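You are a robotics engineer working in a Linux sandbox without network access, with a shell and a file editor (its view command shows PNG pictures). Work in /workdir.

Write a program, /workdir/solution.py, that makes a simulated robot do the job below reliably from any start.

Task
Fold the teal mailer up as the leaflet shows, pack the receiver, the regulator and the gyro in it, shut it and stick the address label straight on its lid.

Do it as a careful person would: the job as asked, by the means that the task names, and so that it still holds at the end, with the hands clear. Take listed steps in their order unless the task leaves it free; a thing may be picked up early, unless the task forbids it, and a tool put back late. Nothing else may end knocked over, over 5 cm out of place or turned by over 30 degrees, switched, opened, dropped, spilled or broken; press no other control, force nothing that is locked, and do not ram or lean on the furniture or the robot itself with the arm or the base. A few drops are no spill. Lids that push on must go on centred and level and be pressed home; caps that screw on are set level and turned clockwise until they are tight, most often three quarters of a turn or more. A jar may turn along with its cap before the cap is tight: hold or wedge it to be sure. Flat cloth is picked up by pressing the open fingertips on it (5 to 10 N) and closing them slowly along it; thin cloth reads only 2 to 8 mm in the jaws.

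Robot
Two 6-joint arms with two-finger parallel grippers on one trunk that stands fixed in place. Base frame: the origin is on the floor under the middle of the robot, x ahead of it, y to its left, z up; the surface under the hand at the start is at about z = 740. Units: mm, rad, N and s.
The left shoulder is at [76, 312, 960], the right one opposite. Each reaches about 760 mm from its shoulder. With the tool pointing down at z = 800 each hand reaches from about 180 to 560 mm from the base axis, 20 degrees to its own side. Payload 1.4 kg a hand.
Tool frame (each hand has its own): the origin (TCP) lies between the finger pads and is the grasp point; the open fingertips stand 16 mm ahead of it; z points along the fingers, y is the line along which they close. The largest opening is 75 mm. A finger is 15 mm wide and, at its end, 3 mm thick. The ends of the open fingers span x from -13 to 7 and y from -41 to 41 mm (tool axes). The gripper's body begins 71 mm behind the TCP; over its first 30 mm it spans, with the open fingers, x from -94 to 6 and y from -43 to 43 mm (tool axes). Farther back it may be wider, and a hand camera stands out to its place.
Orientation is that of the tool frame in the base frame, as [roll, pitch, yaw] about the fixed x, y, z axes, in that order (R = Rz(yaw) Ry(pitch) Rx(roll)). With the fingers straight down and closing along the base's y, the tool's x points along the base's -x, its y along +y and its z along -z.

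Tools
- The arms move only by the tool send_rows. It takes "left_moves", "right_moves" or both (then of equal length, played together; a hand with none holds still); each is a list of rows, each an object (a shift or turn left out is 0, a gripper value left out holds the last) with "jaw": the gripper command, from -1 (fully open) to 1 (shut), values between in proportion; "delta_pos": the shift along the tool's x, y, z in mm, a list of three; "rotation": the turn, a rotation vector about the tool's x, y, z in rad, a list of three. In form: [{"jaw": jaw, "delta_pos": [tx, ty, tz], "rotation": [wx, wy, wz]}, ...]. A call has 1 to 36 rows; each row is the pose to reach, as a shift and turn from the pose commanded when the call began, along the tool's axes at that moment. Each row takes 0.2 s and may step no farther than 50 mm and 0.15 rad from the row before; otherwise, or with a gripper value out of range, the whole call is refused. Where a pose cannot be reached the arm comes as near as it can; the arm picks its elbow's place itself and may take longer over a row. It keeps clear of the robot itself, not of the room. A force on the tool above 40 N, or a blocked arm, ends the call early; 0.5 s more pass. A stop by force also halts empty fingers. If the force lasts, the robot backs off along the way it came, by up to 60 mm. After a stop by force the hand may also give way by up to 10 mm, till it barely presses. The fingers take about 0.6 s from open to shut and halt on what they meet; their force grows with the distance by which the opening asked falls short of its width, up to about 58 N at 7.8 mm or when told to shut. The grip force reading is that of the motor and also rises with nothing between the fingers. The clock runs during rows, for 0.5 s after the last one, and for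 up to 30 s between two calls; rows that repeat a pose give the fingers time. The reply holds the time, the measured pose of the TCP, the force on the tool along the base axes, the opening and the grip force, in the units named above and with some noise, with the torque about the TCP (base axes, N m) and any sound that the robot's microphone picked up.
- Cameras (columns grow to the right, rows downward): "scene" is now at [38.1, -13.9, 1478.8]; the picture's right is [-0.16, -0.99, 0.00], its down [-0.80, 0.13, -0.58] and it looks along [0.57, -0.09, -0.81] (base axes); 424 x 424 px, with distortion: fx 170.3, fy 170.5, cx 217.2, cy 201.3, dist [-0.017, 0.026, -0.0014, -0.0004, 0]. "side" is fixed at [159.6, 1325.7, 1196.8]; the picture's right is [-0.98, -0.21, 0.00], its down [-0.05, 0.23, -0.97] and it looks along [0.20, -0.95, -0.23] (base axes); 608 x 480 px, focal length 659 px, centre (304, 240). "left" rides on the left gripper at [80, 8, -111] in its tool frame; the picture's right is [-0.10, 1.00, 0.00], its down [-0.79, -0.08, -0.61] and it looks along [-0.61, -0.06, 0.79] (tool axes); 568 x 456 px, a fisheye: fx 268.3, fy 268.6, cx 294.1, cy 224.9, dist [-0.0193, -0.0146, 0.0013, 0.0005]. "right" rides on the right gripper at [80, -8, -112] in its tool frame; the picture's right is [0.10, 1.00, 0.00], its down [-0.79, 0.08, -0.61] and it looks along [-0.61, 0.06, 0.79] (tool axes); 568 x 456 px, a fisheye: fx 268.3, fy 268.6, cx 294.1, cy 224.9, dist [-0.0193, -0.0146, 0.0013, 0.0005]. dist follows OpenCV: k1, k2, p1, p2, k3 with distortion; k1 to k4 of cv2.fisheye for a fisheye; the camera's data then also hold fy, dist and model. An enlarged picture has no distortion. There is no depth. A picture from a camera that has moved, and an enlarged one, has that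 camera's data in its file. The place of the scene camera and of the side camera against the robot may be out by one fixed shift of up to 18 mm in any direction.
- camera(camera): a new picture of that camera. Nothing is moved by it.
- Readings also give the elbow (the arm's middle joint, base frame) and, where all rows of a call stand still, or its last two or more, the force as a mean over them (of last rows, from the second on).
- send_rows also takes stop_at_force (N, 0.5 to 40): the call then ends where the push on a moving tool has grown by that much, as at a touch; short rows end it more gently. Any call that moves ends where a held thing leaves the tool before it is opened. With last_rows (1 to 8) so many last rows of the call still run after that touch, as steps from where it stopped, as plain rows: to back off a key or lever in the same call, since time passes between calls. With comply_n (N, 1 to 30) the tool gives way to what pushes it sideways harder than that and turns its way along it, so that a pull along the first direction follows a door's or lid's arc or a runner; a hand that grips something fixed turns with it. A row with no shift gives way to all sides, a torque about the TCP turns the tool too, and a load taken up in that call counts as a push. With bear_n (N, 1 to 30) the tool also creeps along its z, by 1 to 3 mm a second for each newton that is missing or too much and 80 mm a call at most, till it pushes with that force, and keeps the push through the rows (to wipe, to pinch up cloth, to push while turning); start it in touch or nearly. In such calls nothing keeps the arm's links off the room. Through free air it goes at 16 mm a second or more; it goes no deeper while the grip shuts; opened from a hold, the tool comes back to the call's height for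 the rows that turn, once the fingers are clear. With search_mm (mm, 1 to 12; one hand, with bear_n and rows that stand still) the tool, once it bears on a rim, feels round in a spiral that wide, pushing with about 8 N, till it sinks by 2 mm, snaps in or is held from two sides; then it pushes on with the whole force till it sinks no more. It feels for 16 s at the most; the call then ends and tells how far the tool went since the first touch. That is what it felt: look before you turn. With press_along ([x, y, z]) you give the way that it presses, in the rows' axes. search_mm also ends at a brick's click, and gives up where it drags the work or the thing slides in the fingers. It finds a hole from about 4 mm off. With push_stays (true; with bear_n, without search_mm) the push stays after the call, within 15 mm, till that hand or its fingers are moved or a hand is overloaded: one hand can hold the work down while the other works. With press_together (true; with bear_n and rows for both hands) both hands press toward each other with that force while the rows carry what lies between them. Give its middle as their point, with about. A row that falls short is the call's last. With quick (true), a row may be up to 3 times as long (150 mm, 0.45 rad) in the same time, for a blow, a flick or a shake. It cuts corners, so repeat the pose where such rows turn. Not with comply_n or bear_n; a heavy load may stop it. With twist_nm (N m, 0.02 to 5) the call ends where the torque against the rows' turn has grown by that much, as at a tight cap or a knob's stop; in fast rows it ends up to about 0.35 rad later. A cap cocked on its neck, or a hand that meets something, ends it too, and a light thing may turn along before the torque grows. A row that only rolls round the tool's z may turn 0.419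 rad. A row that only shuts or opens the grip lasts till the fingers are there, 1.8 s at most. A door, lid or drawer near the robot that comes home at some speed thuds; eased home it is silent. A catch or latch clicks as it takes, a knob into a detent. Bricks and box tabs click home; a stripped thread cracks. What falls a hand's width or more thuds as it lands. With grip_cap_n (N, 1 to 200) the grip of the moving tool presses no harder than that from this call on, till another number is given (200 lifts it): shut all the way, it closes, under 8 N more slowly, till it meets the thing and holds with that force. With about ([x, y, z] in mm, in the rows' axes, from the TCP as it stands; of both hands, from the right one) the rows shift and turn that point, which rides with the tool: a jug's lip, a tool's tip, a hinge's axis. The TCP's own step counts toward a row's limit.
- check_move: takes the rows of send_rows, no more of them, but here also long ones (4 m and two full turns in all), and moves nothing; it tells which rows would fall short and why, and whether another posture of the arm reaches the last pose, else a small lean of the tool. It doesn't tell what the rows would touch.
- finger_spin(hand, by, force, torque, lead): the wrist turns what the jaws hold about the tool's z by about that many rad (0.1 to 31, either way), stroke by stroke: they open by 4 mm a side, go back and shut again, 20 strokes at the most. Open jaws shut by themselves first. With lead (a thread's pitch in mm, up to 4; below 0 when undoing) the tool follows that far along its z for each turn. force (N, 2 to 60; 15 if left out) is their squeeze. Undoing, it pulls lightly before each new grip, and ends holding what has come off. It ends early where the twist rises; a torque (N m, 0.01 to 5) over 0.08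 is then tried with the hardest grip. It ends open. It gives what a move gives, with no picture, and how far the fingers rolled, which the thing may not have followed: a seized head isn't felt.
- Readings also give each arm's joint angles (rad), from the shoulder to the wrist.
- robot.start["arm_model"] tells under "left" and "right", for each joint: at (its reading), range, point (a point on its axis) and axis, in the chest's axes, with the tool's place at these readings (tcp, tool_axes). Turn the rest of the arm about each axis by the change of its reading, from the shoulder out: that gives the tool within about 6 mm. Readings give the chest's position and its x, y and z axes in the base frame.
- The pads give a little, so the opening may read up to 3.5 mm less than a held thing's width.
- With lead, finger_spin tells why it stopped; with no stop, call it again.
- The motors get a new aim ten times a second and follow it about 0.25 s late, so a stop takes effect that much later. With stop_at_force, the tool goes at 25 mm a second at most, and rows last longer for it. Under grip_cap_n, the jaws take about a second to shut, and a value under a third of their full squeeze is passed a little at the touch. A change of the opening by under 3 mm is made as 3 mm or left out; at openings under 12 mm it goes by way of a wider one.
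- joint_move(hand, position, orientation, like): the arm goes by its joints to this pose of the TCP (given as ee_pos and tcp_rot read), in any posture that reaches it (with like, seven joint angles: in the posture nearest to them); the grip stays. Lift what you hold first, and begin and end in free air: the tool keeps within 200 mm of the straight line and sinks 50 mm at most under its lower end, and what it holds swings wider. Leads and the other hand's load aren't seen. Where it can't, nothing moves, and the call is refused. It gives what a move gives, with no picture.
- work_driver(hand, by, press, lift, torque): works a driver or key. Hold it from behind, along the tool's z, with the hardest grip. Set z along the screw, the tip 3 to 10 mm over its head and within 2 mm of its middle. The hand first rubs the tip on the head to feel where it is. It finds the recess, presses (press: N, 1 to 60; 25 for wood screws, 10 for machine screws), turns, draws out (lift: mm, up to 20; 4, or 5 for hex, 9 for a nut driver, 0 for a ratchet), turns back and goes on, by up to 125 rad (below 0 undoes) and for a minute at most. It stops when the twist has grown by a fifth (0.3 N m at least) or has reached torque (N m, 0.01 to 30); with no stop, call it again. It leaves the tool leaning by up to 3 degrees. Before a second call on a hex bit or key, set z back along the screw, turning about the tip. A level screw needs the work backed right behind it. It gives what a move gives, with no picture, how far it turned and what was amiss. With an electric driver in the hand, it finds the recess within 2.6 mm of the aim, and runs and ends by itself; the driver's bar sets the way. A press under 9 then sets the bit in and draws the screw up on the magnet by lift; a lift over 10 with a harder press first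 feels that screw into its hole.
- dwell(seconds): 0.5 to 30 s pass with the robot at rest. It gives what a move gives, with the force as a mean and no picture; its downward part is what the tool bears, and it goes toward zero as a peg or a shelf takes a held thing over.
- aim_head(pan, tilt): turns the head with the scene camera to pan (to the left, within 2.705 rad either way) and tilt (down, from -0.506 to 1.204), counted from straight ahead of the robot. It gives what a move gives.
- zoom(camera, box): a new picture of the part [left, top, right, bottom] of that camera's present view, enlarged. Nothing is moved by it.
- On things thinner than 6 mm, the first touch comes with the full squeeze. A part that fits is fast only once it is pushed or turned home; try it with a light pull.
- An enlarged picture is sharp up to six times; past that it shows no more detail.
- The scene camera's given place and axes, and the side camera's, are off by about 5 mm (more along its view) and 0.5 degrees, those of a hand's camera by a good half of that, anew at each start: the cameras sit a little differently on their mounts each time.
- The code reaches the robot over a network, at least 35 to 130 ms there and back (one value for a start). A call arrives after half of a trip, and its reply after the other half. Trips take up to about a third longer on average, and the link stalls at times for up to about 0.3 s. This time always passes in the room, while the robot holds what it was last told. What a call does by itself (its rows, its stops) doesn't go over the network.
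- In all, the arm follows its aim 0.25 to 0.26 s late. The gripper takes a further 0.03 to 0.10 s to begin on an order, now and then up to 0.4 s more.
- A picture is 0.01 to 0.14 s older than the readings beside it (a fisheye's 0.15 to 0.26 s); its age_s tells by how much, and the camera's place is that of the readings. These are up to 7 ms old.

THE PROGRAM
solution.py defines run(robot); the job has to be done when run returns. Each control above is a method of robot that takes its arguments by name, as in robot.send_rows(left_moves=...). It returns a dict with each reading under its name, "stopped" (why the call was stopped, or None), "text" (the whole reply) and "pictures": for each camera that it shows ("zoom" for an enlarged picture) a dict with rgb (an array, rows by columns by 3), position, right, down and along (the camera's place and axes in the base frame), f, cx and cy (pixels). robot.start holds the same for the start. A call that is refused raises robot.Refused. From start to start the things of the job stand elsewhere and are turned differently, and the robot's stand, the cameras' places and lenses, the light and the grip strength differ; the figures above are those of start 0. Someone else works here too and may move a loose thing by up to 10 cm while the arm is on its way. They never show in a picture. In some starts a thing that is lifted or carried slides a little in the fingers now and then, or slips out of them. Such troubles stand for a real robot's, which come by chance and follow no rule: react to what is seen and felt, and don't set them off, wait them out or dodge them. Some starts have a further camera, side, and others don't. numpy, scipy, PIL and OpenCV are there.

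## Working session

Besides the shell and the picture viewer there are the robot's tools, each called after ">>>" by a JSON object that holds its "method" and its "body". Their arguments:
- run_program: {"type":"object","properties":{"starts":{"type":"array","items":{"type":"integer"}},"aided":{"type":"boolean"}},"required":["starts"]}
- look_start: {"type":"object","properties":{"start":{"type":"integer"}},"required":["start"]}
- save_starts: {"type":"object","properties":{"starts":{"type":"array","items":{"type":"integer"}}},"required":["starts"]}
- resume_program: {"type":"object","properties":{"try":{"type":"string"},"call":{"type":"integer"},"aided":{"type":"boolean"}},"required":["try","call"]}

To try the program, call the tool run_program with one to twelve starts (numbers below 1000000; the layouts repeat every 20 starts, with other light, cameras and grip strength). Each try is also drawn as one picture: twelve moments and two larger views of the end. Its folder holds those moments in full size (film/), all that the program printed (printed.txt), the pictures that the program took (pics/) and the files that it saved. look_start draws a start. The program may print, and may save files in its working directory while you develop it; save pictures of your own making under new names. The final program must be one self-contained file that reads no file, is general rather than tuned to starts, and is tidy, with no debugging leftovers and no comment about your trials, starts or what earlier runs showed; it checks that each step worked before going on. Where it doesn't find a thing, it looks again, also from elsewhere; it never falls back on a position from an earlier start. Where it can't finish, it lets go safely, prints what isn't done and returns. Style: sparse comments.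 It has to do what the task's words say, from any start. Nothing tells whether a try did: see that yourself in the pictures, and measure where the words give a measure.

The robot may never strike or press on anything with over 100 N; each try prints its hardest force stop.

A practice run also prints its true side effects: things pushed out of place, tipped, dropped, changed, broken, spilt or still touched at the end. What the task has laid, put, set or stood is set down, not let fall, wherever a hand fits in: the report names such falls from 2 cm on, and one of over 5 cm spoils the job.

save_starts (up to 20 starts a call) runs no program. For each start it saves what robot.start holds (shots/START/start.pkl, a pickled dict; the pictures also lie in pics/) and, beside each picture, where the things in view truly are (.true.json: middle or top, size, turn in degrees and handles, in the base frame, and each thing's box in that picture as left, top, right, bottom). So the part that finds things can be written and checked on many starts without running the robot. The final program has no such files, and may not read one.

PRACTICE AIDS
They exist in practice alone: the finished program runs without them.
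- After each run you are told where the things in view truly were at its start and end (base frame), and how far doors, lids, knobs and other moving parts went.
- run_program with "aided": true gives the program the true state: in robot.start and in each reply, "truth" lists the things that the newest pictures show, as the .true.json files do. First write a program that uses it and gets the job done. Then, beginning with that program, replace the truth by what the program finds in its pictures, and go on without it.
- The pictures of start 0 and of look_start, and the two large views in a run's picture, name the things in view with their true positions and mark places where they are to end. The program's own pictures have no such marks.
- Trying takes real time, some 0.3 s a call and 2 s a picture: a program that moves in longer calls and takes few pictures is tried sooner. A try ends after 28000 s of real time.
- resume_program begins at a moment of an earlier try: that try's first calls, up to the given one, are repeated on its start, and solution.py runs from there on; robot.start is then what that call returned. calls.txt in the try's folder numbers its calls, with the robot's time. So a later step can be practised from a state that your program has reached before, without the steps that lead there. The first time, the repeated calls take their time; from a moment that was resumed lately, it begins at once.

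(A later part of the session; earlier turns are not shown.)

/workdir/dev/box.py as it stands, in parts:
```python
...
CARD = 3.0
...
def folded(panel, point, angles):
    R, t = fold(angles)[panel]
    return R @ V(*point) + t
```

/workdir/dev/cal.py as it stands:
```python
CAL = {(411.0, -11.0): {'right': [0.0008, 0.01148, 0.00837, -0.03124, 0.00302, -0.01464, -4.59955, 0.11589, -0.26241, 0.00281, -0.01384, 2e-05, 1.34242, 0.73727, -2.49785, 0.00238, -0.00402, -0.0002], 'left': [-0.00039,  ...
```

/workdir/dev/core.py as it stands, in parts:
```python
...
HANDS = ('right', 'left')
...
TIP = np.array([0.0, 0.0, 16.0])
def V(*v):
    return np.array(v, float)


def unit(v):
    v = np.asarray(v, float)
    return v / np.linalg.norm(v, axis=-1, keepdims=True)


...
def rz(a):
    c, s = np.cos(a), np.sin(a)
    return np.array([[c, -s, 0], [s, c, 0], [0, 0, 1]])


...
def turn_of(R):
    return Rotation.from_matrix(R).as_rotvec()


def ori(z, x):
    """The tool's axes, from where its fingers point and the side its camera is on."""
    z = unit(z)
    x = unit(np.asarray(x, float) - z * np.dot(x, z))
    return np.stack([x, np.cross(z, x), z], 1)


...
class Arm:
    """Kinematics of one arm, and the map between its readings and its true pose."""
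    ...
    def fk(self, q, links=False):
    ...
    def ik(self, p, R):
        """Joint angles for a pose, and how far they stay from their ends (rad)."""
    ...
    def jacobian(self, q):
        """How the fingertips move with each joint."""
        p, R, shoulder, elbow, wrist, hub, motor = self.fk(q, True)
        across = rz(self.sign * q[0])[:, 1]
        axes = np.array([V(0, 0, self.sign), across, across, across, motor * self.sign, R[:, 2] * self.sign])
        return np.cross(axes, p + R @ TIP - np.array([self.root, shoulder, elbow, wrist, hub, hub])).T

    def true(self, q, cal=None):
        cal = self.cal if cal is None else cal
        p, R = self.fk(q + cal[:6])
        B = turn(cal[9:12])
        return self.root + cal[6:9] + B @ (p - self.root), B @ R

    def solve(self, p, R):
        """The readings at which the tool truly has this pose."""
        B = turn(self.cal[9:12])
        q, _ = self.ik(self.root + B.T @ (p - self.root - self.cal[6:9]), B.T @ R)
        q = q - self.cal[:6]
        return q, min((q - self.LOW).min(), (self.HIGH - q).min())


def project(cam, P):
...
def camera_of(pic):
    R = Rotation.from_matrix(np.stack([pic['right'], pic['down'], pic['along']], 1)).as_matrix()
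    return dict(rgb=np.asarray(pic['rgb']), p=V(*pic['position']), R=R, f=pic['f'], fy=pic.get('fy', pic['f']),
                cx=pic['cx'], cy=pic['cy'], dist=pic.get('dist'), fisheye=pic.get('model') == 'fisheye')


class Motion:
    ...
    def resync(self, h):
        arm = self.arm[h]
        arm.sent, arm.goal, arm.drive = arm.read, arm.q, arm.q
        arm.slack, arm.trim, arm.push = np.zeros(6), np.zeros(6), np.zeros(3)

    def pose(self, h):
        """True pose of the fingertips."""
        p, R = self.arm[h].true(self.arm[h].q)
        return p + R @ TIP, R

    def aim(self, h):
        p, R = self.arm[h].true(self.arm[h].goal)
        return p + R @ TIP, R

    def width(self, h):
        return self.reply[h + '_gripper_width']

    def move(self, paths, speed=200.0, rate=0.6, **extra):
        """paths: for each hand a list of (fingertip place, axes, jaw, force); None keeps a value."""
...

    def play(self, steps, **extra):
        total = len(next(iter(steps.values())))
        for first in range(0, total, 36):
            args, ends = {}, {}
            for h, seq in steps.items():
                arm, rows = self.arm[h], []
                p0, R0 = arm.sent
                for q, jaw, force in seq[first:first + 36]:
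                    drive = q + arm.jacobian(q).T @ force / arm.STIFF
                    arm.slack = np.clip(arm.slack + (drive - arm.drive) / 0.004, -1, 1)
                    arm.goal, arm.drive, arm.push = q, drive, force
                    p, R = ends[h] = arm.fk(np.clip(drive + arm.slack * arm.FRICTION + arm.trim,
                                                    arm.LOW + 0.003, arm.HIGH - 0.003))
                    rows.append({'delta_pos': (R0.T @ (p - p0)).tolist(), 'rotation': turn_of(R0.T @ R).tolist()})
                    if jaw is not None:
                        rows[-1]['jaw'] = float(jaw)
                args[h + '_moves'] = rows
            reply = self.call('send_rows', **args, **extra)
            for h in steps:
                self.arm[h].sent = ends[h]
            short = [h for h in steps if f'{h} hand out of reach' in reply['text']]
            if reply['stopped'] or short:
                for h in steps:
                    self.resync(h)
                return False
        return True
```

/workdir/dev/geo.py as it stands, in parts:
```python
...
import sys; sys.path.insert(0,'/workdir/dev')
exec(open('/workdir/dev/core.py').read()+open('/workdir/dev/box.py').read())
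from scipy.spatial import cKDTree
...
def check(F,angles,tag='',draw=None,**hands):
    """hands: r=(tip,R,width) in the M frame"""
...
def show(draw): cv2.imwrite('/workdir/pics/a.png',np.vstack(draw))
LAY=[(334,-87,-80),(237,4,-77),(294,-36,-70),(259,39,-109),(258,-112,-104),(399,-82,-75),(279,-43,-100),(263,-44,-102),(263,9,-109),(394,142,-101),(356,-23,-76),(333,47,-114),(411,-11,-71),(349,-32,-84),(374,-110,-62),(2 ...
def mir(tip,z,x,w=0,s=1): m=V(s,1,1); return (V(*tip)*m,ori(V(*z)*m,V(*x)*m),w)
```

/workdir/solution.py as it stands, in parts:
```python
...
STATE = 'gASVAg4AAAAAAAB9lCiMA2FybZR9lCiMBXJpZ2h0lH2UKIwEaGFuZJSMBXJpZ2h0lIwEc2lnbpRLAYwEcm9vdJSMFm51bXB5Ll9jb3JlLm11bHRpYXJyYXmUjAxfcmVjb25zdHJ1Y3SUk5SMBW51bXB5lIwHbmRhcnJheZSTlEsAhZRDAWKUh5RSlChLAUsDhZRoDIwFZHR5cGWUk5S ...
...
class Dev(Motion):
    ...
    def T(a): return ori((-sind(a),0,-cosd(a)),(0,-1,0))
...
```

```bash
cd /workdir && python3 - <<'E'
import re
s=open('dev/core.py').read()
s=s.replace('''    def play(self, steps, **extra):''','''    def travel(self, goals, speed=250.0):
        """Goes by the joints, through free air, to these poses (fingertip place, axes, jaw)."""
        ends = {h: self.arm[h].solve(p - R @ TIP, R)[0] for h, (p, R, _) in goals.items()}
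        n = 1
        for h, q in ends.items():
            way = [self.arm[h].fk(u) for u in np.linspace(self.arm[h].goal, q, 21)]
            for (p0, R0), (p1, R1) in zip(way, way[1:]):
                n = max(n, 20 * np.linalg.norm(p1 - p0) / (0.2 * min(speed, 200)), 20 * np.linalg.norm(turn_of(R0.T @ R1)) / 0.11)
        n = int(np.ceil(n)) + 1
        return self.play({h: [(u, goals[h][2], np.zeros(3)) for u in np.linspace(self.arm[h].goal, q, n + 1)[1:]]
                          for h, q in ends.items()})

    def settle(self, *hands):
        """Takes up the sag of arms that stand in free air."""
        for h in hands:
            arm = self.arm[h]
            arm.trim = np.clip(arm.trim + 0.7 * (arm.goal - arm.q), -0.02, 0.02)

    def play(self, steps, **extra):''')
open('dev/core.py','w').write(s)
E
cat > dev/steps.py <<'E'
# ---------------------------------------------------------------- the job
# Steps are written for the right hand at work and the left one holding; s = -1 mirrors them.

SHUT, OPEN = 1.0, -1.0
UP = V(0, 0, 1)


def jaw_for(width):
    return 1 - width / 37.5


def at(p=None, R=None, jaw=None, F=None):
    return p, R, jaw, F


def corner(R, way):
    """From the middle of the shut fingertips to their corner that lies farthest this way."""
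    return R @ (np.tanh(8 * (R.T @ V(*way))) * V(6.5, 3, 0))


class Job(Base):
    def hands(self, s):
        return HANDS[::s]

    def world(self, s, point):
        p, R, jaw, F = (*point, None, None, None)[:4]
        M = self.M * V(s, 1, 1)
        return (None if p is None else self.O + M @ V(*p), None if R is None else M @ R * V(1, s, 1), jaw,
                None if F is None else M @ V(*F))

    def go(self, s, work=None, hold=None, speed=150.0, rate=0.55, **extra):
        paths = {h: [self.world(s, w) for w in (way if isinstance(way, list) else [way])]
                 for h, way in zip(self.hands(s), (work, hold)) if way is not None}
        return self.move(paths, speed, rate, **extra)

    def fly(self, s, work=None, hold=None):
        return self.travel({h: self.world(s, w)[:3] for h, w in zip(self.hands(s), (work, hold)) if w is not None})

    def margin(self, s, point):
        p, R = self.world(s, point)[:2]
        return self.arm[self.hands(s)[0]].solve(p - R @ TIP, R)[1]

    def land(self, s, work=None, hold=None, height=120):
        """Brings shut fingertips from above down on these points (place, axes), gently."""
        def over(w, z):
            return None if w is None else at(V(*w[0]) - corner(w[1], -UP) + UP * z, w[1], SHUT)
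        self.fly(s, over(work, height), over(hold, height))
        self.go(s, over(work, 14), over(hold, 14))
        self.settle(*[h for h, w in zip(self.hands(s), (work, hold)) if w is not None])
        self.go(s, over(work, -1), over(hold, -1), speed=12)

    def rise(self, *hands, by=110):
        self.move({h: [at(F=np.zeros(3)), at(self.aim(h)[0] + UP * by)] for h in hands})

    def lift_lid(self):
        R = ori((-0.14, 0.58, -1), (0, -1, 0))
        s = max((1, -1), key=lambda s: self.margin(s, ((80, 238, 0), R)))
        self.land(s, ((87, 238, 0), R), ((0, 8, CARD), ori((0.55, 0.15, -1), (-1, 0, 0))))
        self.go(s, hold=at(F=(0, 0, -28)))
        self.st(s, 'down')  #D
        lead = V(3, 0, 0) - corner(R, -UP)
        self.go(s, [at(V(77, 238, -1) + lead), at(F=(-4.5, 0, 0))], speed=8)
        self.st(s, 'edge')  #D
        for a in (2, 5, 10, 15, 20, 28, 36):
            self.go(s, at(folded('tuck', (77, 238, 0), {'back': a, 'lid': min(a / 2, 5)}) + lead, F=(-4.5, 0, min(a / 5, 1))), speed=25)
            self.st(s, a)  #D
        self.go(s, [at(F=(0, 0, 0)), at(self.tip(s) + V(25, 0, 10))], speed=40)
        self.st(s, 'free')  #D
        return s

    def wing_arc(self, *angles):
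        return [at(folded('wing+', (120, 180, -np.interp(a, (15, 90, 150, 180), (22, 10, 5, 3))), {'back': a})) for a in angles]

    def raise_back(self, s):
        R = ori((-1, 0.25, -1), (0, -1, 0))
        self.go(s, [at((160, 200, 120), R), at((160, 182, 10))])
        self.go(s, at((122, 182, 9)), speed=40)
        self.st(s, 'under')  #D
        for a in (30, 50, 70, 90):
            self.go(s, self.wing_arc(a - 10, a), speed=60)
            self.st(s, a)  #D
        self.go(s, self.wing_arc(75, 60, 45, 35), speed=80)
        self.go(s, at(self.tip(s) + V(50, 0, 10)))
        self.rise(*HANDS)
        self.st(s, 'free')  #D

    def drag(self, O, M):
        R = ori((-0.3, 0.25, -1), (1, -0.3, 0))
        L = ori((0.3, 0.25, -1), (-1, -0.3, 0))
        self.land(1, ((135, 35, CARD), R), ((-135, 35, CARD), L))
        self.go(1, at(F=(0, 0, -4)), at(F=(0, 0, -4)))
        self.st(1, 'down')  #D
        paths = {}
        for h in HANDS:
            p, Q = self.aim(h)
            goal = O + M @ self.M.T @ (p - self.O)
            F = 1.5 * unit(goal - p) - 4 * UP
            paths[h] = [at(F=F), at(goal, M @ self.M.T @ Q), at(F=-4 * UP)]
        self.move(paths, speed=30)
        self.st(1, 'dragged')  #D
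        self.rise(*HANDS)

    def crease_back(self, s):
        R = ori((-1, 0.25, -1), (0, -1, 0))
        start = self.wing_arc(32)[0][0]
        self.fly(s, at(start + V(50, 0, 90), R, SHUT))
        self.land(s, hold=((-190, 0, CARD), ori((0.4, 0.1, -1), (-0.3, -1, 0))))
        self.go(s, hold=at(F=(0, 0, -25)))
        self.go(s, [at(start + V(45, 0, 0)), at(start)], speed=80)
        for a in (60, 90, 120, 150, 170, 178):
            self.go(s, self.wing_arc(a - 20, a - 10, a) if a < 170 else self.wing_arc(a - 5, a), speed=60 if a < 170 else 25)
            self.st(s, a)  #D
        self.lk('scene', (0, 0, 30), 260)  #D
        self.go(s, self.wing_arc(160, 140, 120, 100, 85, 75), speed=80)
        self.go(s, at(self.tip(s) + V(50, 0, 10)))
        self.st(s, 'free')  #D


E
cat > dev/devlib.py <<'E'
import pickle, base64
np.set_printoptions(precision=1, suppress=True, linewidth=200)
SHORT = {'front wall':'F','back wall':'B','lid':'L','right outer wall':'Ro','right wall top':'Rt','right inner wall':'Ri','left outer wall':'Lo','left wall top':'Lt','left inner wall':'Li','right front ear':'Rfe','left front ear':'Lfe','right back ear':'Rbe','left back ear':'Lbe','right lid wing':'Rw','left lid wing':'Lw','tuck flap':'T'}
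class Base(Motion):
    def __init__(s, robot):
        s.log = []; s.T = {}; s.n = 0
        super().__init__(robot)
        if STATE:
            st = pickle.loads(base64.b64decode(STATE))
            for h in HANDS: s.arm[h].__dict__.update(st['arm'][h])
            s.O, s.M, s.cams, s.n = st['O'], st['M'], st['cams'], st['n']
        else:
            s.frame(); s.cams = {k: camera_of(v) for k, v in robot.start['pictures'].items()}
            for c in s.cams.values(): c.pop('rgb')
            key = tuple(s.T['teal mailer']['centre'][:2])
            for h in HANDS:
                if key in CAL: s.arm[h].cal = V(*CAL[key][h])
    def mark(s):
        pickle.dump(dict(arm={h: s.arm[h].__dict__ for h in HANDS}, O=s.O, M=s.M, cams=s.cams, n=s.n), open(f'state{s.n}.pkl', 'wb')); print('MARK', s.n)
    def note(s, r):
        for t in r.get('truth', []): s.T[t['name'].replace('teal mailer ', '')] = t
        return super().note(r)
    def call(s, name, **k):
        r = super().call(name, **k); s.n += 1; s.log.append((name, k, r))
        e = ' | '.join(l for l in r['text'].split('\n') if not l.startswith(('left_', 'right_', 'clock', 'chest', 'head', 'left joints allow', 'right joints allow', 'stops so far')))
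        if e and name not in ('zoom', 'camera'): print(f'[{s.n}]  !', e[:250])
        return r
    def frame(s):
        m = s.T['teal mailer']; s.O = V(m['centre'][0], m['centre'][1], 740); s.M = rz(np.radians(m['yaw']))
    def tip(s, sd, k=0): return V(sd,1,1)*(s.M.T@(s.aim(HANDS[::sd][k])[0]-s.O))
    def st(s, sd, tag='', both=False):
        tr = {t['name'].replace('teal mailer ', ''): t for t in s.reply.get('truth', [])}
        m = tr.get('teal mailer'); S = V(sd,1,1); I = lambda v: ','.join(f'{x:.0f}' for x in np.round(v)+0.)
        mm = '' if m is None else f"box {I(s.M.T@(V(*m['centre'])-s.O))} {m['yaw']-np.degrees(np.arctan2(s.M[1,0], s.M[0,0])):.0f}" + (f" t{m['tilt']}" if m['tilt'] else '')
        o = ''
        for h in HANDS[::sd][:1+both]:
            o += f" {h[0]} {I(S*(s.M.T@(s.pose(h)[0]-s.O)))} d {I(S*(s.M.T@(s.aim(h)[0]-s.pose(h)[0])))} F {I(S*(s.M.T@V(*s.reply[h+'_force'])))}" + (f" w{s.width(h):.0f}" if s.width(h) > 1 else '')
        print(f'[{s.n}]', tag, o, mm, ' '.join(f"{SHORT.get(n, n)}={t['now']:.0f}" for n, t in tr.items() if 'now' in t and abs(t['now']) > 1.5))
    def lk(s, cam, P, half):
        c = s.cams[cam]; u = project(c, s.O+s.M@V(*P)); half *= c['f']/np.linalg.norm(s.O+s.M@V(*P)-c['p'])
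        return s.call('zoom', camera=cam, box=[float(u[0]-half), float(u[1]-half), float(u[0]+half), float(u[1]+half)])
    def cam(s, c): return s.call('camera', camera=c)
    def save(s): s.mark(); pickle.dump(s.log, open('log.pkl', 'wb'))
E
cat > mk <<'E'
#!/bin/bash
# mk exp.py [run call]
cd /workdir; { cat dev/core.py dev/box.py dev/cal.py; if [ -n "$2" ]; then echo "STATE = '$(base64 -w0 runs/$(printf %03d $2)_*/state$3.pkl)'"; else echo "STATE = None"; fi; cat dev/devlib.py dev/steps.py $1; } > solution.py; python3 -m py_compile solution.py
E
cat > dev/e.py <<'E'
def run(robot):
    b = Job(robot)
    b.lk('scene', (0,200,0), 150)
    s = b.lift_lid(); b.mark()
    b.raise_back(s); b.mark()
    b.drag(V(395,0,740), rz(-np.pi/2)); b.st(1); b.frame(); b.mark()
    b.crease_back(1)
    b.save()
E
./mk dev/e.py
cat > dev/t8.py <<'E'
from geo import *
D=[]
for i in (1,12,16):
    F=frame(*LAY[i])
    for s in (1,-1):
        k,o=('r','l')[::s]
        H=mir((0,8,5),(.55,.15,-1),(-1,0,0),s=s)
        for a in (15,90):
            p=folded('wing+',(120,180,-np.interp(a,(15,90,150,180),(22,10,5,3))),{'back':a})
            check(F,{'back':a},f'{i} {s} {a}',D if i==12 and s==-1 else None,**{k:mir(p,(-1,.25,-1),(0,-1,0),s=s),o:H})
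    check(F,{'back':45},f'{i} drag',r=mir((135,35,5),(-.3,.25,-1),(1,-.3,0)),l=mir((135,35,5),(-.3,.25,-1),(1,-.3,0),s=-1))
for y in (-110,100):
  for a in (32,120,150,178):
    p=folded('wing+',(120,180,-np.interp(a,(15,90,150,180),(22,10,5,3))),{'back':a})
    check(frame(380,y,-90),{'back':a},f'{y} {a}',D if a==150 and y>0 else None,r=mir(p,(-1,.25,-1),(0,-1,0)),l=mir((-190,0,5),(.4,.1,-1),(-.3,-1,0)))
show(D)
E
cd dev; python3 t8.py
```

```text
1 1 15 | r m44(j5) plank178 finger:wing+=-1 | l m36(j3) plank19 finger:base=-0 | gap 139 cam-body
1 1 90 | r m44(j5) plank98 finger:wing+=-1 | l m36(j3) plank19 finger:base=-0 | gap 76 finger-body
1 -1 15 | l m41(j3) plank82 finger:wing-=-1 | r m40(j3) plank17 finger:base=-0 | gap 139 body-cam
1 -1 90 | l m20(j3) plank65 finger:wing-=-1 | r m40(j3) plank17 finger:base=-0 wrist:tuck=0 | gap 76 body-finger
1 drag | r m33(j3) plank82 finger:outer+=-0 | l m20(j3) plank0 finger:outer-=-0 | gap 116 body-body
12 1 15 | r m-83(j3) plank188 finger:back ear+=-1 | l m71(j3) plank178 finger:base=-0 | gap 100 body-body
12 1 90 | r m17(j4) plank237 finger:wing+=-1 | l m71(j3) plank178 finger:base=-0 wrist:tuck=2 | gap 76 finger-body
12 -1 15 | l m52(j5) plank232 finger:wing-=-1 | r m45(j6) plank188 finger:base=-0 | gap 139 body-cam
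12 -1 90 | l m53(j3) plank150 finger:wing-=-1 | r m45(j6) plank188 finger:base=-0 wrist:tuck=-0 | gap 76 body-finger
12 drag | r m47(j6) plank249 finger:outer+=-0 | l m54(j3) plank128 finger:outer-=-0 | gap 116 body-body
16 1 15 | r m45(j5) plank82 finger:wing+=-1 | l m65(j6) plank52 finger:base=-0 | gap 139 cam-body
16 1 90 | r m25(j3) plank65 finger:wing+=-1 | l m65(j6) plank52 finger:base=-0 wrist:tuck=-0 | gap 76 finger-body
16 -1 15 | l m16(j3) plank178 finger:wing-=-1 | r m24(j3) plank34 finger:base=-0 | gap 139 body-cam
16 -1 90 | l m45(j5) plank163 finger:wing-=-1 | r m24(j3) plank34 finger:base=-0 wrist:tuck=8 | gap 76 body-finger
16 drag | r m11(j3) plank0 finger:outer+=-0 | l m64(j3) plank135 finger:outer-=-0 | gap 116 body-body
-110 32 | r m37(j4) plank231 finger:wing+=-0 | l m65(j3) plank106 finger:inner-=1 | gap 297 finger-body
-110 120 | r m42(j5) plank116 finger:wing+=1 | l m65(j3) plank106 finger:inner-=1 | gap 284 finger-body
-110 150 | r m42(j5) plank54 finger:wing+=1 | l m65(j3) plank106 finger:inner-=1 | gap 297 finger-body
-110 178 | r m39(j3) plank29 finger:wing+=1 | l m65(j3) plank106 finger:inner-=1 | gap 310 finger-body
100 32 | r m45(j3) plank228 finger:wing+=-0 | l m60(j3) plank106 finger:inner-=1 | gap 297 finger-body
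100 120 | r m53(j5) plank116 finger:wing+=1 | l m60(j3) plank106 finger:inner-=1 | gap 284 finger-body
100 150 | r m42(j3) plank54 finger:wing+=1 | l m60(j3) plank106 finger:inner-=1 | gap 297 finger-body
100 178 | r m37(j3) plank29 finger:wing+=1 | l m60(j3) plank106 finger:inner-=1 | gap 310 finger-body
```

View /workdir/pics/a.png

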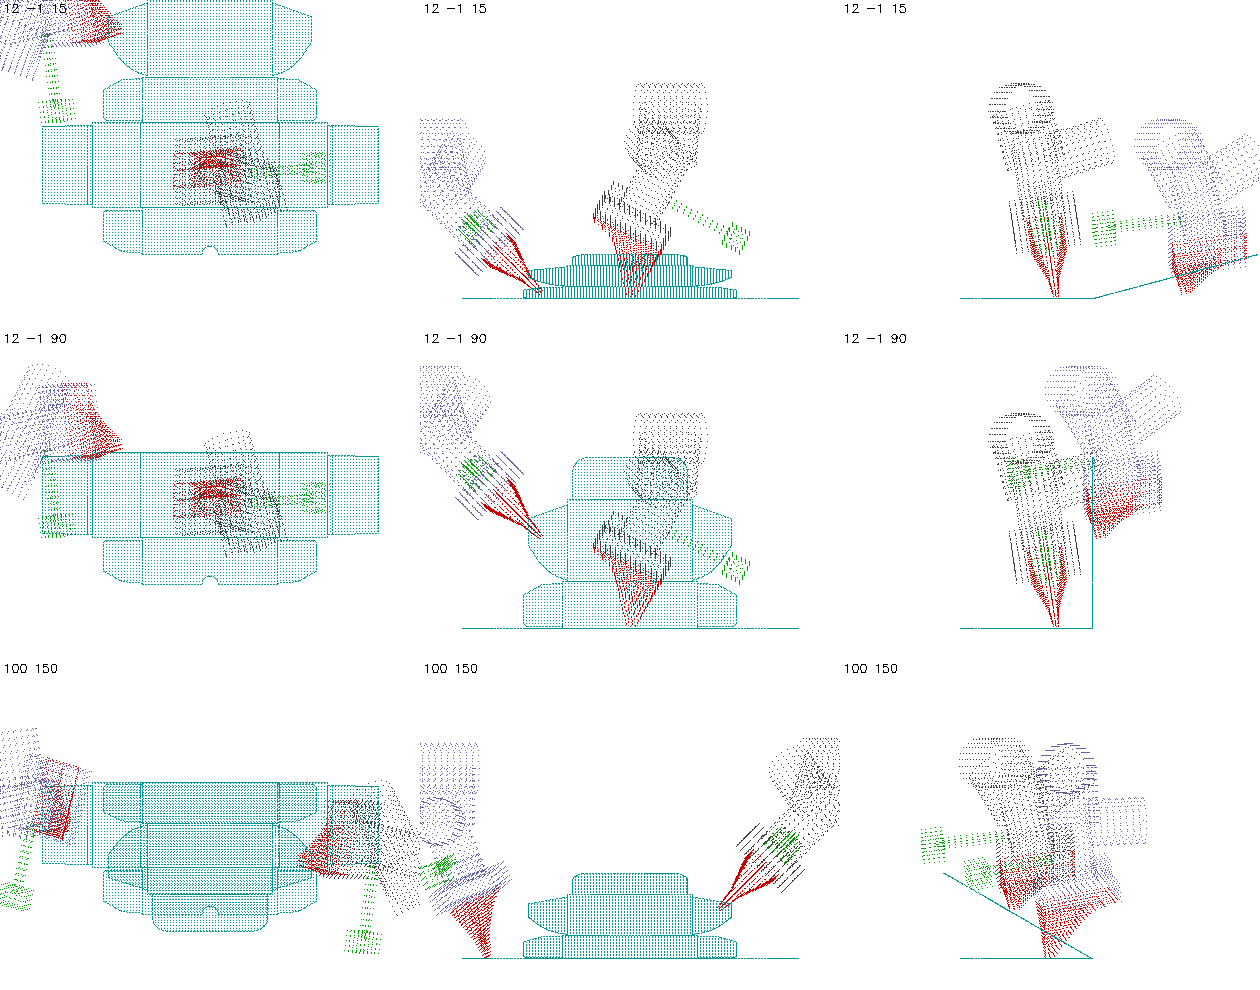

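```bash
cd /workdir && sed -i 's/ori((0.55, 0.15, -1), (-1, 0, 0))/ori((0.55, 0.27, -1), (-1, -0.3, 0))/' dev/steps.py && ./mk dev/e.py
```

```text
(no output)
```

>>> {"method": "run_program", "body": {"starts": [12], "aided": true}}

```text
start 12: the program crashed; ended at 56 s after 30 calls; force stops 0; side effects: none; picture: runs/019_start12/film.png
truly, at the start (base frame, mm): teal mailer middle [411.0, -11.0, 741.0], turned -71.0 degrees; receiver middle [618.0, 360.0, 752.0], turned -156.0 degrees; teal mailer inside top [415.0, -10.0, 743.0], turned -71.0 degrees; regulator middle [584.0, 427.0, 753.0], turned -149.0 degrees; gyro middle [652.0, 294.0, 752.0], turned -147.0 degrees; address label middle [442.0, -373.0, 815.0], turned -59.0 degrees; sunscreen middle [365.0, 585.0, 781.0], turned -100.0 degrees; stopwatch middle [364.0, 666.0, 748.0], turned -75.0 degrees; label feeder middle [483.0, -348.0, 777.0], turned -59.0 degrees; field tray middle [495.0, 630.0, 755.0], turned 0.0 degrees; teal mailer right front ear middle [365.0, -147.0, 741.0], turned to -0.0 degrees (shut 90.0, open 0.0); teal mailer right inner wall middle [473.0, -195.0, 741.0], turned to 0.0 degrees (shut 90.0, open 0.0); teal mailer right wall top middle [462.0, -163.0, 741.0], turned to 0.0 degrees (shut 90.0, open 0.0); teal mailer right outer wall middle [451.0, -129.0, 741.0], turned to -0.0 degrees (shut 90.0, open 0.0); teal mailer front wall middle [328.0, -39.0, 741.0], turned to 0.0 degrees (shut 90.0, open 0.0)
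truly, at the end (base frame, mm): teal mailer middle [400.0, -5.0, 742.0], turned -86.0 degrees; receiver middle [618.0, 360.0, 752.0], turned -156.0 degrees; teal mailer inside top [404.0, -5.0, 743.0], turned -86.0 degrees; regulator middle [584.0, 427.0, 753.0], turned -149.0 degrees; gyro middle [652.0, 294.0, 752.0], turned -147.0 degrees; address label middle [442.0, -373.0, 815.0], turned -59.0 degrees; teal mailer right outer wall middle [409.0, -130.0, 742.0], turned to 0.0 degrees (shut 90.0, open 0.0); teal mailer left outer wall middle [390.0, 120.0, 742.0], turned to -0.0 degrees (shut 90.0, open 0.0); teal mailer right wall top middle [412.0, -164.0, 742.0], turned to 0.1 degrees (shut 90.0, open 0.0); teal mailer left wall top middle [387.0, 154.0, 742.0], turned to 0.2 degrees (shut 90.0, open 0.0); teal mailer left back ear middle [477.0, 116.0, 742.0], turned to 0.0 degrees (shut 90.0, open 0.0); teal mailer right inner wall middle [414.0, -199.0, 742.0], turned to -0.0 degrees (shut 90.0, open 0.0); teal mailer right back ear middle [495.0, -113.0, 742.0], turned to 0.0 degrees (shut 90.0, open 0.0); teal mailer left inner wall middle [385.0, 189.0, 742.0], turned to -0.0 degrees (shut 90.0, open 0.0); teal mailer right front ear middle [322.0, -126.0, 742.0], turned to 0.0 degrees (shut 90.0, open 0.0); teal mailer left front ear middle [304.0, 103.0, 742.0], turned to 0.0 degrees (shut 90.0, open 0.0)
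truly, parts that move: teal mailer right front ear turns from 90 (shut) to 0 (open) degrees: -0 at the start, -0 to -0 on the way, 0 at the end; teal mailer right inner wall turns from 90 (shut) to 0 (open) degrees: 0 at the start, 0 to 0 on the way, -0 at the end; teal mailer right wall top turns from 90 (shut) to 0 (open) degrees: 0 at the start, 0 to 0.1 on the way, 0.1 at the end; teal mailer right outer wall turns from 90 (shut) to 0 (open) degrees: -0 at the start, -0 to -0 on the way, 0 at the end; teal mailer front wall turns from 90 (shut) to 0 (open) degrees: 0 at the start, 0 to 0 on the way, 0 at the end; teal mailer left lid wing turns from 90 (shut) to 0 (open) degrees: 0 at the start, 0 to 0 on the way, 0 at the end; teal mailer back wall turns from 90 (shut) to 0 (open) degrees: -0 at the start, -0 to -0 on the way, 0 at the end; teal mailer tuck flap turns from 90 (shut) to 0 (open) degrees: -0 at the start, -0 to -0 on the way, 0 at the end
,236,73 d 34,-1,-12 F -1,0,-1 box 0,0,1 0 
[11] 20  l 45,231,88 d 33,-2,-13 F -3,3,1 box 0,0,1 0 
[12] 28  l 46,220,110 d 32,-3,-13 F 0,1,-1 box 0,0,1 0 
[13] 36  l 46,206,130 d 32,-3,-12 F -2,1,1 box 0,0,1 0 
[14] free  l 104,205,125 d -1,-2,4 F -3,2,0 box 0,0,1 0 
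MARK 14
[16] under  l 124,181,7 d -2,1,2 F 1,-2,1 box 0,0,1 0 
[17] 30  l 121,173,41 d -1,1,4 F 0,2,-1 box 0,0,1 0 
[18] 50  l 121,150,83 d -1,0,2 F 0,2,-1 box 0,0,1 0 
[19] 70  l 123,113,111 d -3,0,2 F 0,2,0 box 0,0,1 0 
[20] 90  l 122,68,123 d -2,0,2 F -1,2,0 box 0,0,1 0 
[23] free  l 171,172,172 d -1,-2,3 F 1,-1,0 box 0,0,1 0 
MARK 23
[27] down  r 131,39,3 d -1,0,1 F 1,0,6 box 0,0,2 0 
[28] dragged  r 122,-15,3 d -2,-3,1 F -1,0,2 box -10,-9,2 -15 
[29]   r 123,-15,115 d -3,-3,-1 F -1,1,-1 box -9,-8,2 -15 
MARK 29
Traceback (most recent call last):
  File "solution.py", line 484, in run
    b.crease_back(1)
    ~~~~~~~~~~~~~^^^
  File "solution.py", line 465, in crease_back
    self.fly(s, at(start + V(50, 0, 90), R, SHUT))
    ~~~~~~~~^^^^^^^^^^^^^^^^^^^^^^^^^^^^^^^^^^^^^^
  File "solution.py", line 396, in fly
    return self.travel({h: self.world(s, w)[:3] for h, w in zip(self.hands(s), (work, hold)) if w is not None})
           ~~~~~~~~~~~^^^^^^^^^^^^^^^^^^^^^^^^^^^^^^^^^^^^^^^^^^^^^^^^^^^^^^^^^^^^^^^^^^^^^^^^^^^^^^^^^^^^^^^^^
  File "solution.py", line 229, in travel
    return self.play({h: [(u, goals[h][2], np.zeros(3)) for u in np.linspace(self.arm[h].goal, q, n + 1)[1:]]
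           ~~~~~~~~~^^^^^^^^^^^^^^^^^^^^^^^^^^^^^^^^^^^^^^^^^^^^^^^^^^^^^^^^^^^^^^^^^^^^^^^^^^^^^^^^^^^^^^^^^
  File "solution.py", line 255, in play
    reply = self.call('send_rows', **args, **extra)
  File "solution.py", line 340, in call
    r = super().call(name, **k); s.n += 1; s.log.append((name, k, r))
  File "solution.py", line 178, in call
    return self.note(getattr(self.robot, name)(**args))
                     ~~~~~~~~~~~~~~~~~~~~~~~~~^^^^^^^^
Refused: row 15 steps farther than a row can; nothing moved
```

```bash
cd /workdir && head -12 runs/019_start12/printed.txt; ./mont 19 1 600 all
```

```text
[5] down  l 84,242,3 d 1,1,0 F -1,-1,2 box 0,0,1 0 
[6] edge  l 43,247,19 d 35,-3,-17 F 1,-2,0 box 0,0,1 0 
[7] 2  l 43,246,25 d 35,-3,-14 F -3,3,-1 box 0,0,1 0 
[8] 5  l 44,244,36 d 34,-1,-11 F 0,0,0 box 0,0,1 0 
[9] 10  l 43,241,60 d 35,-2,-15 F -1,3,-1 box 0,0,1 0 
[10] 15  l 44,236,73 d 34,-1,-12 F -1,0,-1 box 0,0,1 0 
[11] 20  l 45,231,88 d 33,-2,-13 F -3,3,1 box 0,0,1 0 
[12] 28  l 46,220,110 d 32,-3,-13 F 0,1,-1 box 0,0,1 0 
[13] 36  l 46,206,130 d 32,-3,-12 F -2,1,1 box 0,0,1 0 
[14] free  l 104,205,125 d -1,-2,4 F -3,2,0 box 0,0,1 0 
MARK 14
[16] under  l 124,181,7 d -2,1,2 F 1,-2,1 box 0,0,1 0 
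(600, 600) 1
```

```bash
cd /workdir && python3 - <<'E'
s=open('dev/core.py').read()
i=s.index('    def play(self')
s=s[:i]+'''    def drives(self, h, seq):
        """Joint commands that make up for friction and give the force asked at the fingertips."""
        arm = self.arm[h]
        out = [(arm.ik(*arm.sent)[0], None)]
        for q, jaw, force in seq:
            drive = q + arm.jacobian(q).T @ force / arm.STIFF
            arm.slack = np.clip(arm.slack + (drive - arm.drive) / 0.004, -1, 1)
            arm.goal, arm.drive, arm.push = q, drive, force
            out.append((np.clip(drive + arm.slack * arm.FRICTION + arm.trim, arm.LOW + 0.003, arm.HIGH - 0.003), jaw))
        return out

    def play(self, steps, **extra):
        drives = {h: self.drives(h, seq) for h, seq in steps.items()}
        poses = {h: [] for h in steps}
        for k in range(1, len(next(iter(drives.values())))):
            ends = [(self.arm[h].fk(d[k - 1][0]), self.arm[h].fk(d[k][0])) for h, d in drives.items()]
            n = 1 + int(max(max(np.linalg.norm(b[0] - a[0]) / 46, np.linalg.norm(turn_of(a[1].T @ b[1])) / 0.14) for a, b in ends))
            for h, d in drives.items():
                poses[h] += [(*self.arm[h].fk(q), d[k][1]) for q in np.linspace(d[k - 1][0], d[k][0], n + 1)[1:]]
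        for first in range(0, len(next(iter(poses.values()))), 36):
            args = {}
            for h, seq in poses.items():
                p0, R0 = self.arm[h].sent
                args[h + '_moves'] = [{'delta_pos': (R0.T @ (p - p0)).tolist(), 'rotation': turn_of(R0.T @ R).tolist(),
                                       **({} if jaw is None else {'jaw': float(jaw)})} for p, R, jaw in seq[first:first + 36]]
                self.arm[h].sent = seq[first:first + 36][-1][:2]
            reply = self.call('send_rows', **args, **extra)
            if reply['stopped'] or 'hand out of reach' in reply['text']:
                for h in steps:
                    self.resync(h)
                return False
        return True


'''
open('dev/core.py','w').write(s)
s=open('dev/steps.py').read()
s=s.replace('''        self.go(s, [at(V(77, 238, -1) + lead), at(F=(-4.5, 0, 0))], speed=8)
        self.st(s, 'edge')  #D
''','''        self.go(s, at(F=(0, 0, -1.5)))
        self.st(s, 'table')  #D
        self.go(s, [at(V(77, 238, -1) + lead, F=(-1.5, 0, -1.5))], speed=8)
        self.st(s, 'slide')  #D
        self.go(s, [at(F=(-3, 0, -1.5))], speed=8)
        self.st(s, 'slide')  #D
        self.cam(self.hands(s)[0])  #D
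        self.go(s, [at(F=(-4.5, 0, -1.5))], speed=8)
        self.st(s, 'edge')  #D
''')
open('dev/steps.py','w').write(s)
E
./mk dev/e.py
```

```text
(no output)
```

>>> {"method": "run_program", "body": {"starts": [12], "aided": true}}

```text
start 12: the program ran to its end; ended at 90 s after 48 calls; force stops 0; side effects: ml box left inner is still touched; picture: runs/020_start12/film.png
truly, at the start (base frame, mm): teal mailer middle [411.0, -11.0, 741.0], turned -71.0 degrees; receiver middle [618.0, 360.0, 752.0], turned -156.0 degrees; teal mailer inside top [415.0, -10.0, 743.0], turned -71.0 degrees; regulator middle [584.0, 427.0, 753.0], turned -149.0 degrees; gyro middle [652.0, 294.0, 752.0], turned -147.0 degrees; address label middle [442.0, -373.0, 815.0], turned -59.0 degrees; sunscreen middle [365.0, 585.0, 781.0], turned -100.0 degrees; stopwatch middle [364.0, 666.0, 748.0], turned -75.0 degrees; label feeder middle [483.0, -348.0, 777.0], turned -59.0 degrees; field tray middle [495.0, 630.0, 755.0], turned 0.0 degrees; teal mailer right front ear middle [365.0, -147.0, 741.0], turned to -0.0 degrees (shut 90.0, open 0.0); teal mailer right inner wall middle [473.0, -195.0, 741.0], turned to 0.0 degrees (shut 90.0, open 0.0); teal mailer right wall top middle [462.0, -163.0, 741.0], turned to 0.0 degrees (shut 90.0, open 0.0); teal mailer right outer wall middle [451.0, -129.0, 741.0], turned to -0.0 degrees (shut 90.0, open 0.0); teal mailer front wall middle [328.0, -39.0, 741.0], turned to 0.0 degrees (shut 90.0, open 0.0)
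truly, at the end (base frame, mm): teal mailer middle [400.0, -4.0, 742.0], turned -86.0 degrees; receiver middle [618.0, 360.0, 752.0], turned -156.0 degrees; teal mailer inside top [404.0, -4.0, 743.0], turned -86.0 degrees; regulator middle [584.0, 427.0, 753.0], turned -149.0 degrees; gyro middle [652.0, 294.0, 752.0], turned -147.0 degrees; address label middle [442.0, -373.0, 815.0], turned -59.0 degrees; teal mailer left inner wall middle [387.0, 190.0, 741.0], turned to 0.6 degrees (shut 90.0, open 0.0); teal mailer left wall top middle [389.0, 155.0, 741.0], turned to -0.5 degrees (shut 90.0, open 0.0); teal mailer left outer wall middle [392.0, 121.0, 741.0], turned to -0.0 degrees (shut 90.0, open 0.0); teal mailer left back ear middle [479.0, 117.0, 742.0], turned to 0.0 degrees (shut 90.0, open 0.0); teal mailer left front ear middle [306.0, 105.0, 742.0], turned to 0.0 degrees (shut 90.0, open 0.0); teal mailer right back ear middle [495.0, -113.0, 742.0], turned to 0.0 degrees (shut 90.0, open 0.0); teal mailer right inner wall middle [414.0, -198.0, 742.0], turned to -0.0 degrees (shut 90.0, open 0.0); teal mailer right wall top middle [412.0, -164.0, 742.0], turned to 0.1 degrees (shut 90.0, open 0.0); teal mailer right lid wing middle [582.0, -97.0, 742.0], turned to 0.0 degrees (shut 90.0, open 0.0); teal mailer right outer wall middle [409.0, -129.0, 742.0], turned to -0.0 degrees (shut 90.0, open 0.0)
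truly, parts that move: teal mailer right front ear turns from 90 (shut) to 0 (open) degrees: -0 at the start, -0 to -0 on the way, 0 at the end; teal mailer right inner wall turns from 90 (shut) to 0 (open) degrees: 0 at the start, 0 to 0 on the way, -0 at the end; teal mailer right wall top turns from 90 (shut) to 0 (open) degrees: 0 at the start, 0 to 0.1 on the way, 0.1 at the end; teal mailer right outer wall turns from 90 (shut) to 0 (open) degrees: -0 at the start, -0 to 0.1 on the way, -0 at the end; teal mailer front wall turns from 90 (shut) to 0 (open) degrees: 0 at the start, 0 to 0.1 on the way, 0.1 at the end; teal mailer left lid wing turns from 90 (shut) to 0 (open) degrees: 0 at the start, 0 to 0.4 on the way, 0.4 at the end; teal mailer back wall turns from 90 (shut) to 0 (open) degrees: -0 at the start, -0 to 8.6 on the way, -0 at the end; teal mailer tuck flap turns from 90 (shut) to 0 (open) degrees: -0 at the start, -0.1 to -0 on the way, -0.1 at the end
[5] down  l 85,242,3 d 0,2,-1 F -1,0,1 box 0,0,1 0 
[6] table  l 84,242,2 d 1,2,0 F 1,-2,4 box 0,0,1 0 
[7] slide  l 81,240,3 d -3,3,0 F 3,-4,3 box 0,0,1 0 
[8] slide  l 74,241,3 d 4,3,0 F 6,-3,4 box 0,0,1 -1 
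[10] edge  l 73,240,3 d 5,3,0 F 7,-5,1 box 0,0,1 -1 
[11] 2  l 73,241,5 d 5,3,7 F 4,-1,-2 box 0,0,1 -1 
[12] 5  l 73,240,22 d 5,3,3 F 6,-2,0 box 0,0,1 -1 B=4 L=2
[13] 10  l 73,237,42 d 5,2,3 F 4,-1,-1 box 0,0,1 -1 B=9 L=5
[14] 15  l 48,235,72 d 30,0,-11 F 0,0,-1 box 0,0,1 -1 
[15] 20  l 46,233,88 d 32,-3,-13 F -1,1,-1 box 0,0,1 -1 
[16] 28  l 47,221,112 d 32,-3,-14 F 0,1,-1 box 0,0,1 -1 
[17] 36  l 46,205,132 d 33,-2,-13 F -1,1,0 box 0,0,1 -1 
[18] free  l 105,204,125 d -2,-1,4 F -2,3,-1 box 0,0,1 -1 
MARK 18
[20] under  l 125,180,8 d -3,2,1 F 1,-3,0 box 0,0,1 -1 
[21] 30  l 122,173,42 d -2,1,3 F -1,2,0 box 0,0,1 -1 
[22] 50  l 123,149,83 d -3,1,2 F 0,2,-1 box 0,0,1 -1 
[23] 70  l 120,112,111 d 0,0,2 F 0,2,1 box 0,0,1 -1 
[24] 90  l 121,67,124 d -1,1,1 F -1,3,-1 box 0,0,1 -1 
[27] free  l 171,169,174 d -1,0,2 F 0,-1,-1 box 0,0,1 -1 
MARK 27
[31] down  r 132,36,3 d -2,3,2 F 0,1,4 box 0,0,2 -1 
[32] dragged  r 121,-15,4 d -2,-2,1 F -1,2,0 box -10,-8,2 -15 
[33]   r 123,-16,115 d -3,-1,-1 F 1,0,-1 box -10,-8,2 -15 
MARK 33
[40] 60  r 120,132,99 d 0,1,1 F 0,5,-1 box 0,0,2 0 
[41] 90  r 118,68,127 d 2,0,-2 F 0,4,0 box 0,0,2 0 
[42] 120  r 119,2,114 d 1,1,-1 F 0,3,-2 box 0,0,2 0 
[43] 150  r 118,-48,68 d 2,0,1 F 1,0,0 box 0,0,2 0 
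[44] 170  r 120,-66,28 d 0,2,0 F 0,1,2 box 0,0,2 0 
[45] 178  r 120,-68,10 d 0,2,1 F 0,0,1 box 0,0,2 0 
[48] free  r 169,101,128 d 1,1,0 F -1,-5,0 box 0,0,2 0 
MARK 48
```

```bash
cd /workdir && cat > dev/t9.py <<'E'
from geo import *
import pickle
from cal import CAL
def rows(run,h,rg):
    L=pickle.load(open(f'/workdir/runs/{run}/log.pkl','rb')); a=Arm(h); a.cal=V(*CAL[(411.,-11.)][h]); O,M=frame(411,-11,-71)
    for i in rg:
        r=L[i-1][2]
        if h+'_ee_pos' not in r: continue
        q=a.ik(V(*r[h+'_ee_pos']),Rotation.from_euler('xyz',r[h+'_tcp_rot']).as_matrix())[0]; p,R=a.true(q)
        yield i,M.T@(p+R@TIP-O),M.T@R,{t['name'][12:]:t['now'] for t in r['truth'] if 'now' in t},M.T@V(*r[h+'_force'])
for i,p,R,A,F in rows('020_start12','left',range(5,15)):
    c=p+R[:,0]*6.5; print(i,c,folded('tuck',(0,c[1] if i<12 else 238,0),{'back':A.get('back wall',0),'lid':A.get('lid',0),'tuck':A.get('tuck flap',0)}),F,{k:v for k,v in A.items() if abs(v)>.15})
for run,rg in(('014_start12',range(6,11)),('016_start12',range(6,20))):
  for i,p,R,A,F in rows(run,'right',rg):
    a=np.radians(A['right front ear']); d=p-[90,0,1.5]; print(i,p,f'r {d[0]*np.cos(a)+d[2]*np.sin(a):.1f} n {-d[0]*np.sin(a)+d[2]*np.cos(a):.1f}',A['right front ear'],f'Fr {F[0]*np.cos(a)+F[2]*np.sin(a):.1f} Ft {F[0]*np.sin(a)-F[2]*np.cos(a):.1f}')
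E
cd dev; python3 t9.py; cd ..; ./mont 20 2 700 'pics/0*_left.png'
```

```text
5 [-84.7 236.5  -0.1] [  0.  236.5   0. ] [0.9 0.2 0.7] {}
6 [-84.  235.9  -0.8] [  0.  235.9   0. ] [-0.8 -1.7  4.3] {}
7 [-80.5 234.5  -0.6] [  0.  234.5   0. ] [-3.3 -3.5  3.4] {}
8 [-73.2 235.   -0.2] [  0.  235.    0.1] [-5.7 -3.3  4.1] {}
10 [-72.6 234.8  -0.3] [  0.  234.8   0.1] [-6.5 -5.2  0.7] {}
11 [-72.3 235.2   1.9] [  0.  235.2   1. ] [-3.8 -1.4 -1.9] {'back wall': 0.4}
12 [-72.3 234.2  18.6] [  0.  237.2  18.3] [-5.8 -2.3 -0.4] {'back wall': 4.2, 'lid': 2.4}
13 [-72.3 231.2  38.6] [  0.  234.1  38.2] [-3.8 -1.3 -1.3] {'back wall': 8.6, 'lid': 5.4}
14 [-47.9 229.2  68.6] [  0.  238.    0.2] [-0.5  0.5 -0.6] {'back wall': 0.6, 'left lid wing': 0.4, 'lid': -0.8}
6 [144.1 -86.3  -1.1] r 54.1 n -2.6 0.0 Fr 0.4 Ft -1.0
7 [141.9 -86.4  -0.7] r 51.9 n -2.2 -0.0 Fr 3.4 Ft -1.6
8 [141.8 -86.4   1. ] r 51.7 n -2.2 1.8 Fr 2.0 Ft 1.3
9 [141.1 -85.7   6.7] r 51.3 n -1.9 7.9 Fr 3.0 Ft 1.7
10 [129.5 -84.8  15.4] r 39.5 n 13.9 0.0 Fr 0.3 Ft 1.7
6 [147.8 -84.8  -2. ] r 57.8 n -3.5 0.0 Fr 2.0 Ft -1.6
7 [140.2 -85.1  -1.6] r 50.2 n -3.1 -0.0 Fr 9.4 Ft -1.6
8 [140.4 -85.1   1.9] r 50.4 n -2.7 3.6 Fr 6.3 Ft 0.4
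9 [139.5 -85.1   7.7] r 49.8 n -2.3 9.7 Fr 8.5 Ft 2.0
10 [138.4 -85.1  11.9] r 49.5 n -2.3 14.8 Fr 6.7 Ft 3.0
11 [136.4 -84.6  18.5] r 49.4 n -1.9 22.3 Fr 8.2 Ft 2.0
12 [132.9 -84.9  26.1] r 49.5 n -1.8 31.9 Fr 8.7 Ft 2.0
13 [130.6 -84.5  29.6] r 49.3 n -1.8 36.8 Fr 7.7 Ft 1.9
14 [128.4 -84.7  32.4] r 49.2 n -1.7 40.8 Fr 9.1 Ft 2.5
15 [125.  -84.5  36.2] r 49.3 n -1.6 46.6 Fr 8.4 Ft 1.5
16 [123.4 -84.8  37.9] r 49.4 n -1.6 49.3 Fr 8.6 Ft 1.8
17 [119.5 -84.7  41.1] r 49.4 n -1.5 55.0 Fr 9.2 Ft 1.5
18 [114.1 -84.7  44.8] r 49.6 n -1.3 62.4 Fr 9.8 Ft 1.5
19 [109.7 -84.7  47. ] r 49.6 n -1.2 68.0 Fr 9.7 Ft 2.0
(1400, 561) 2
```

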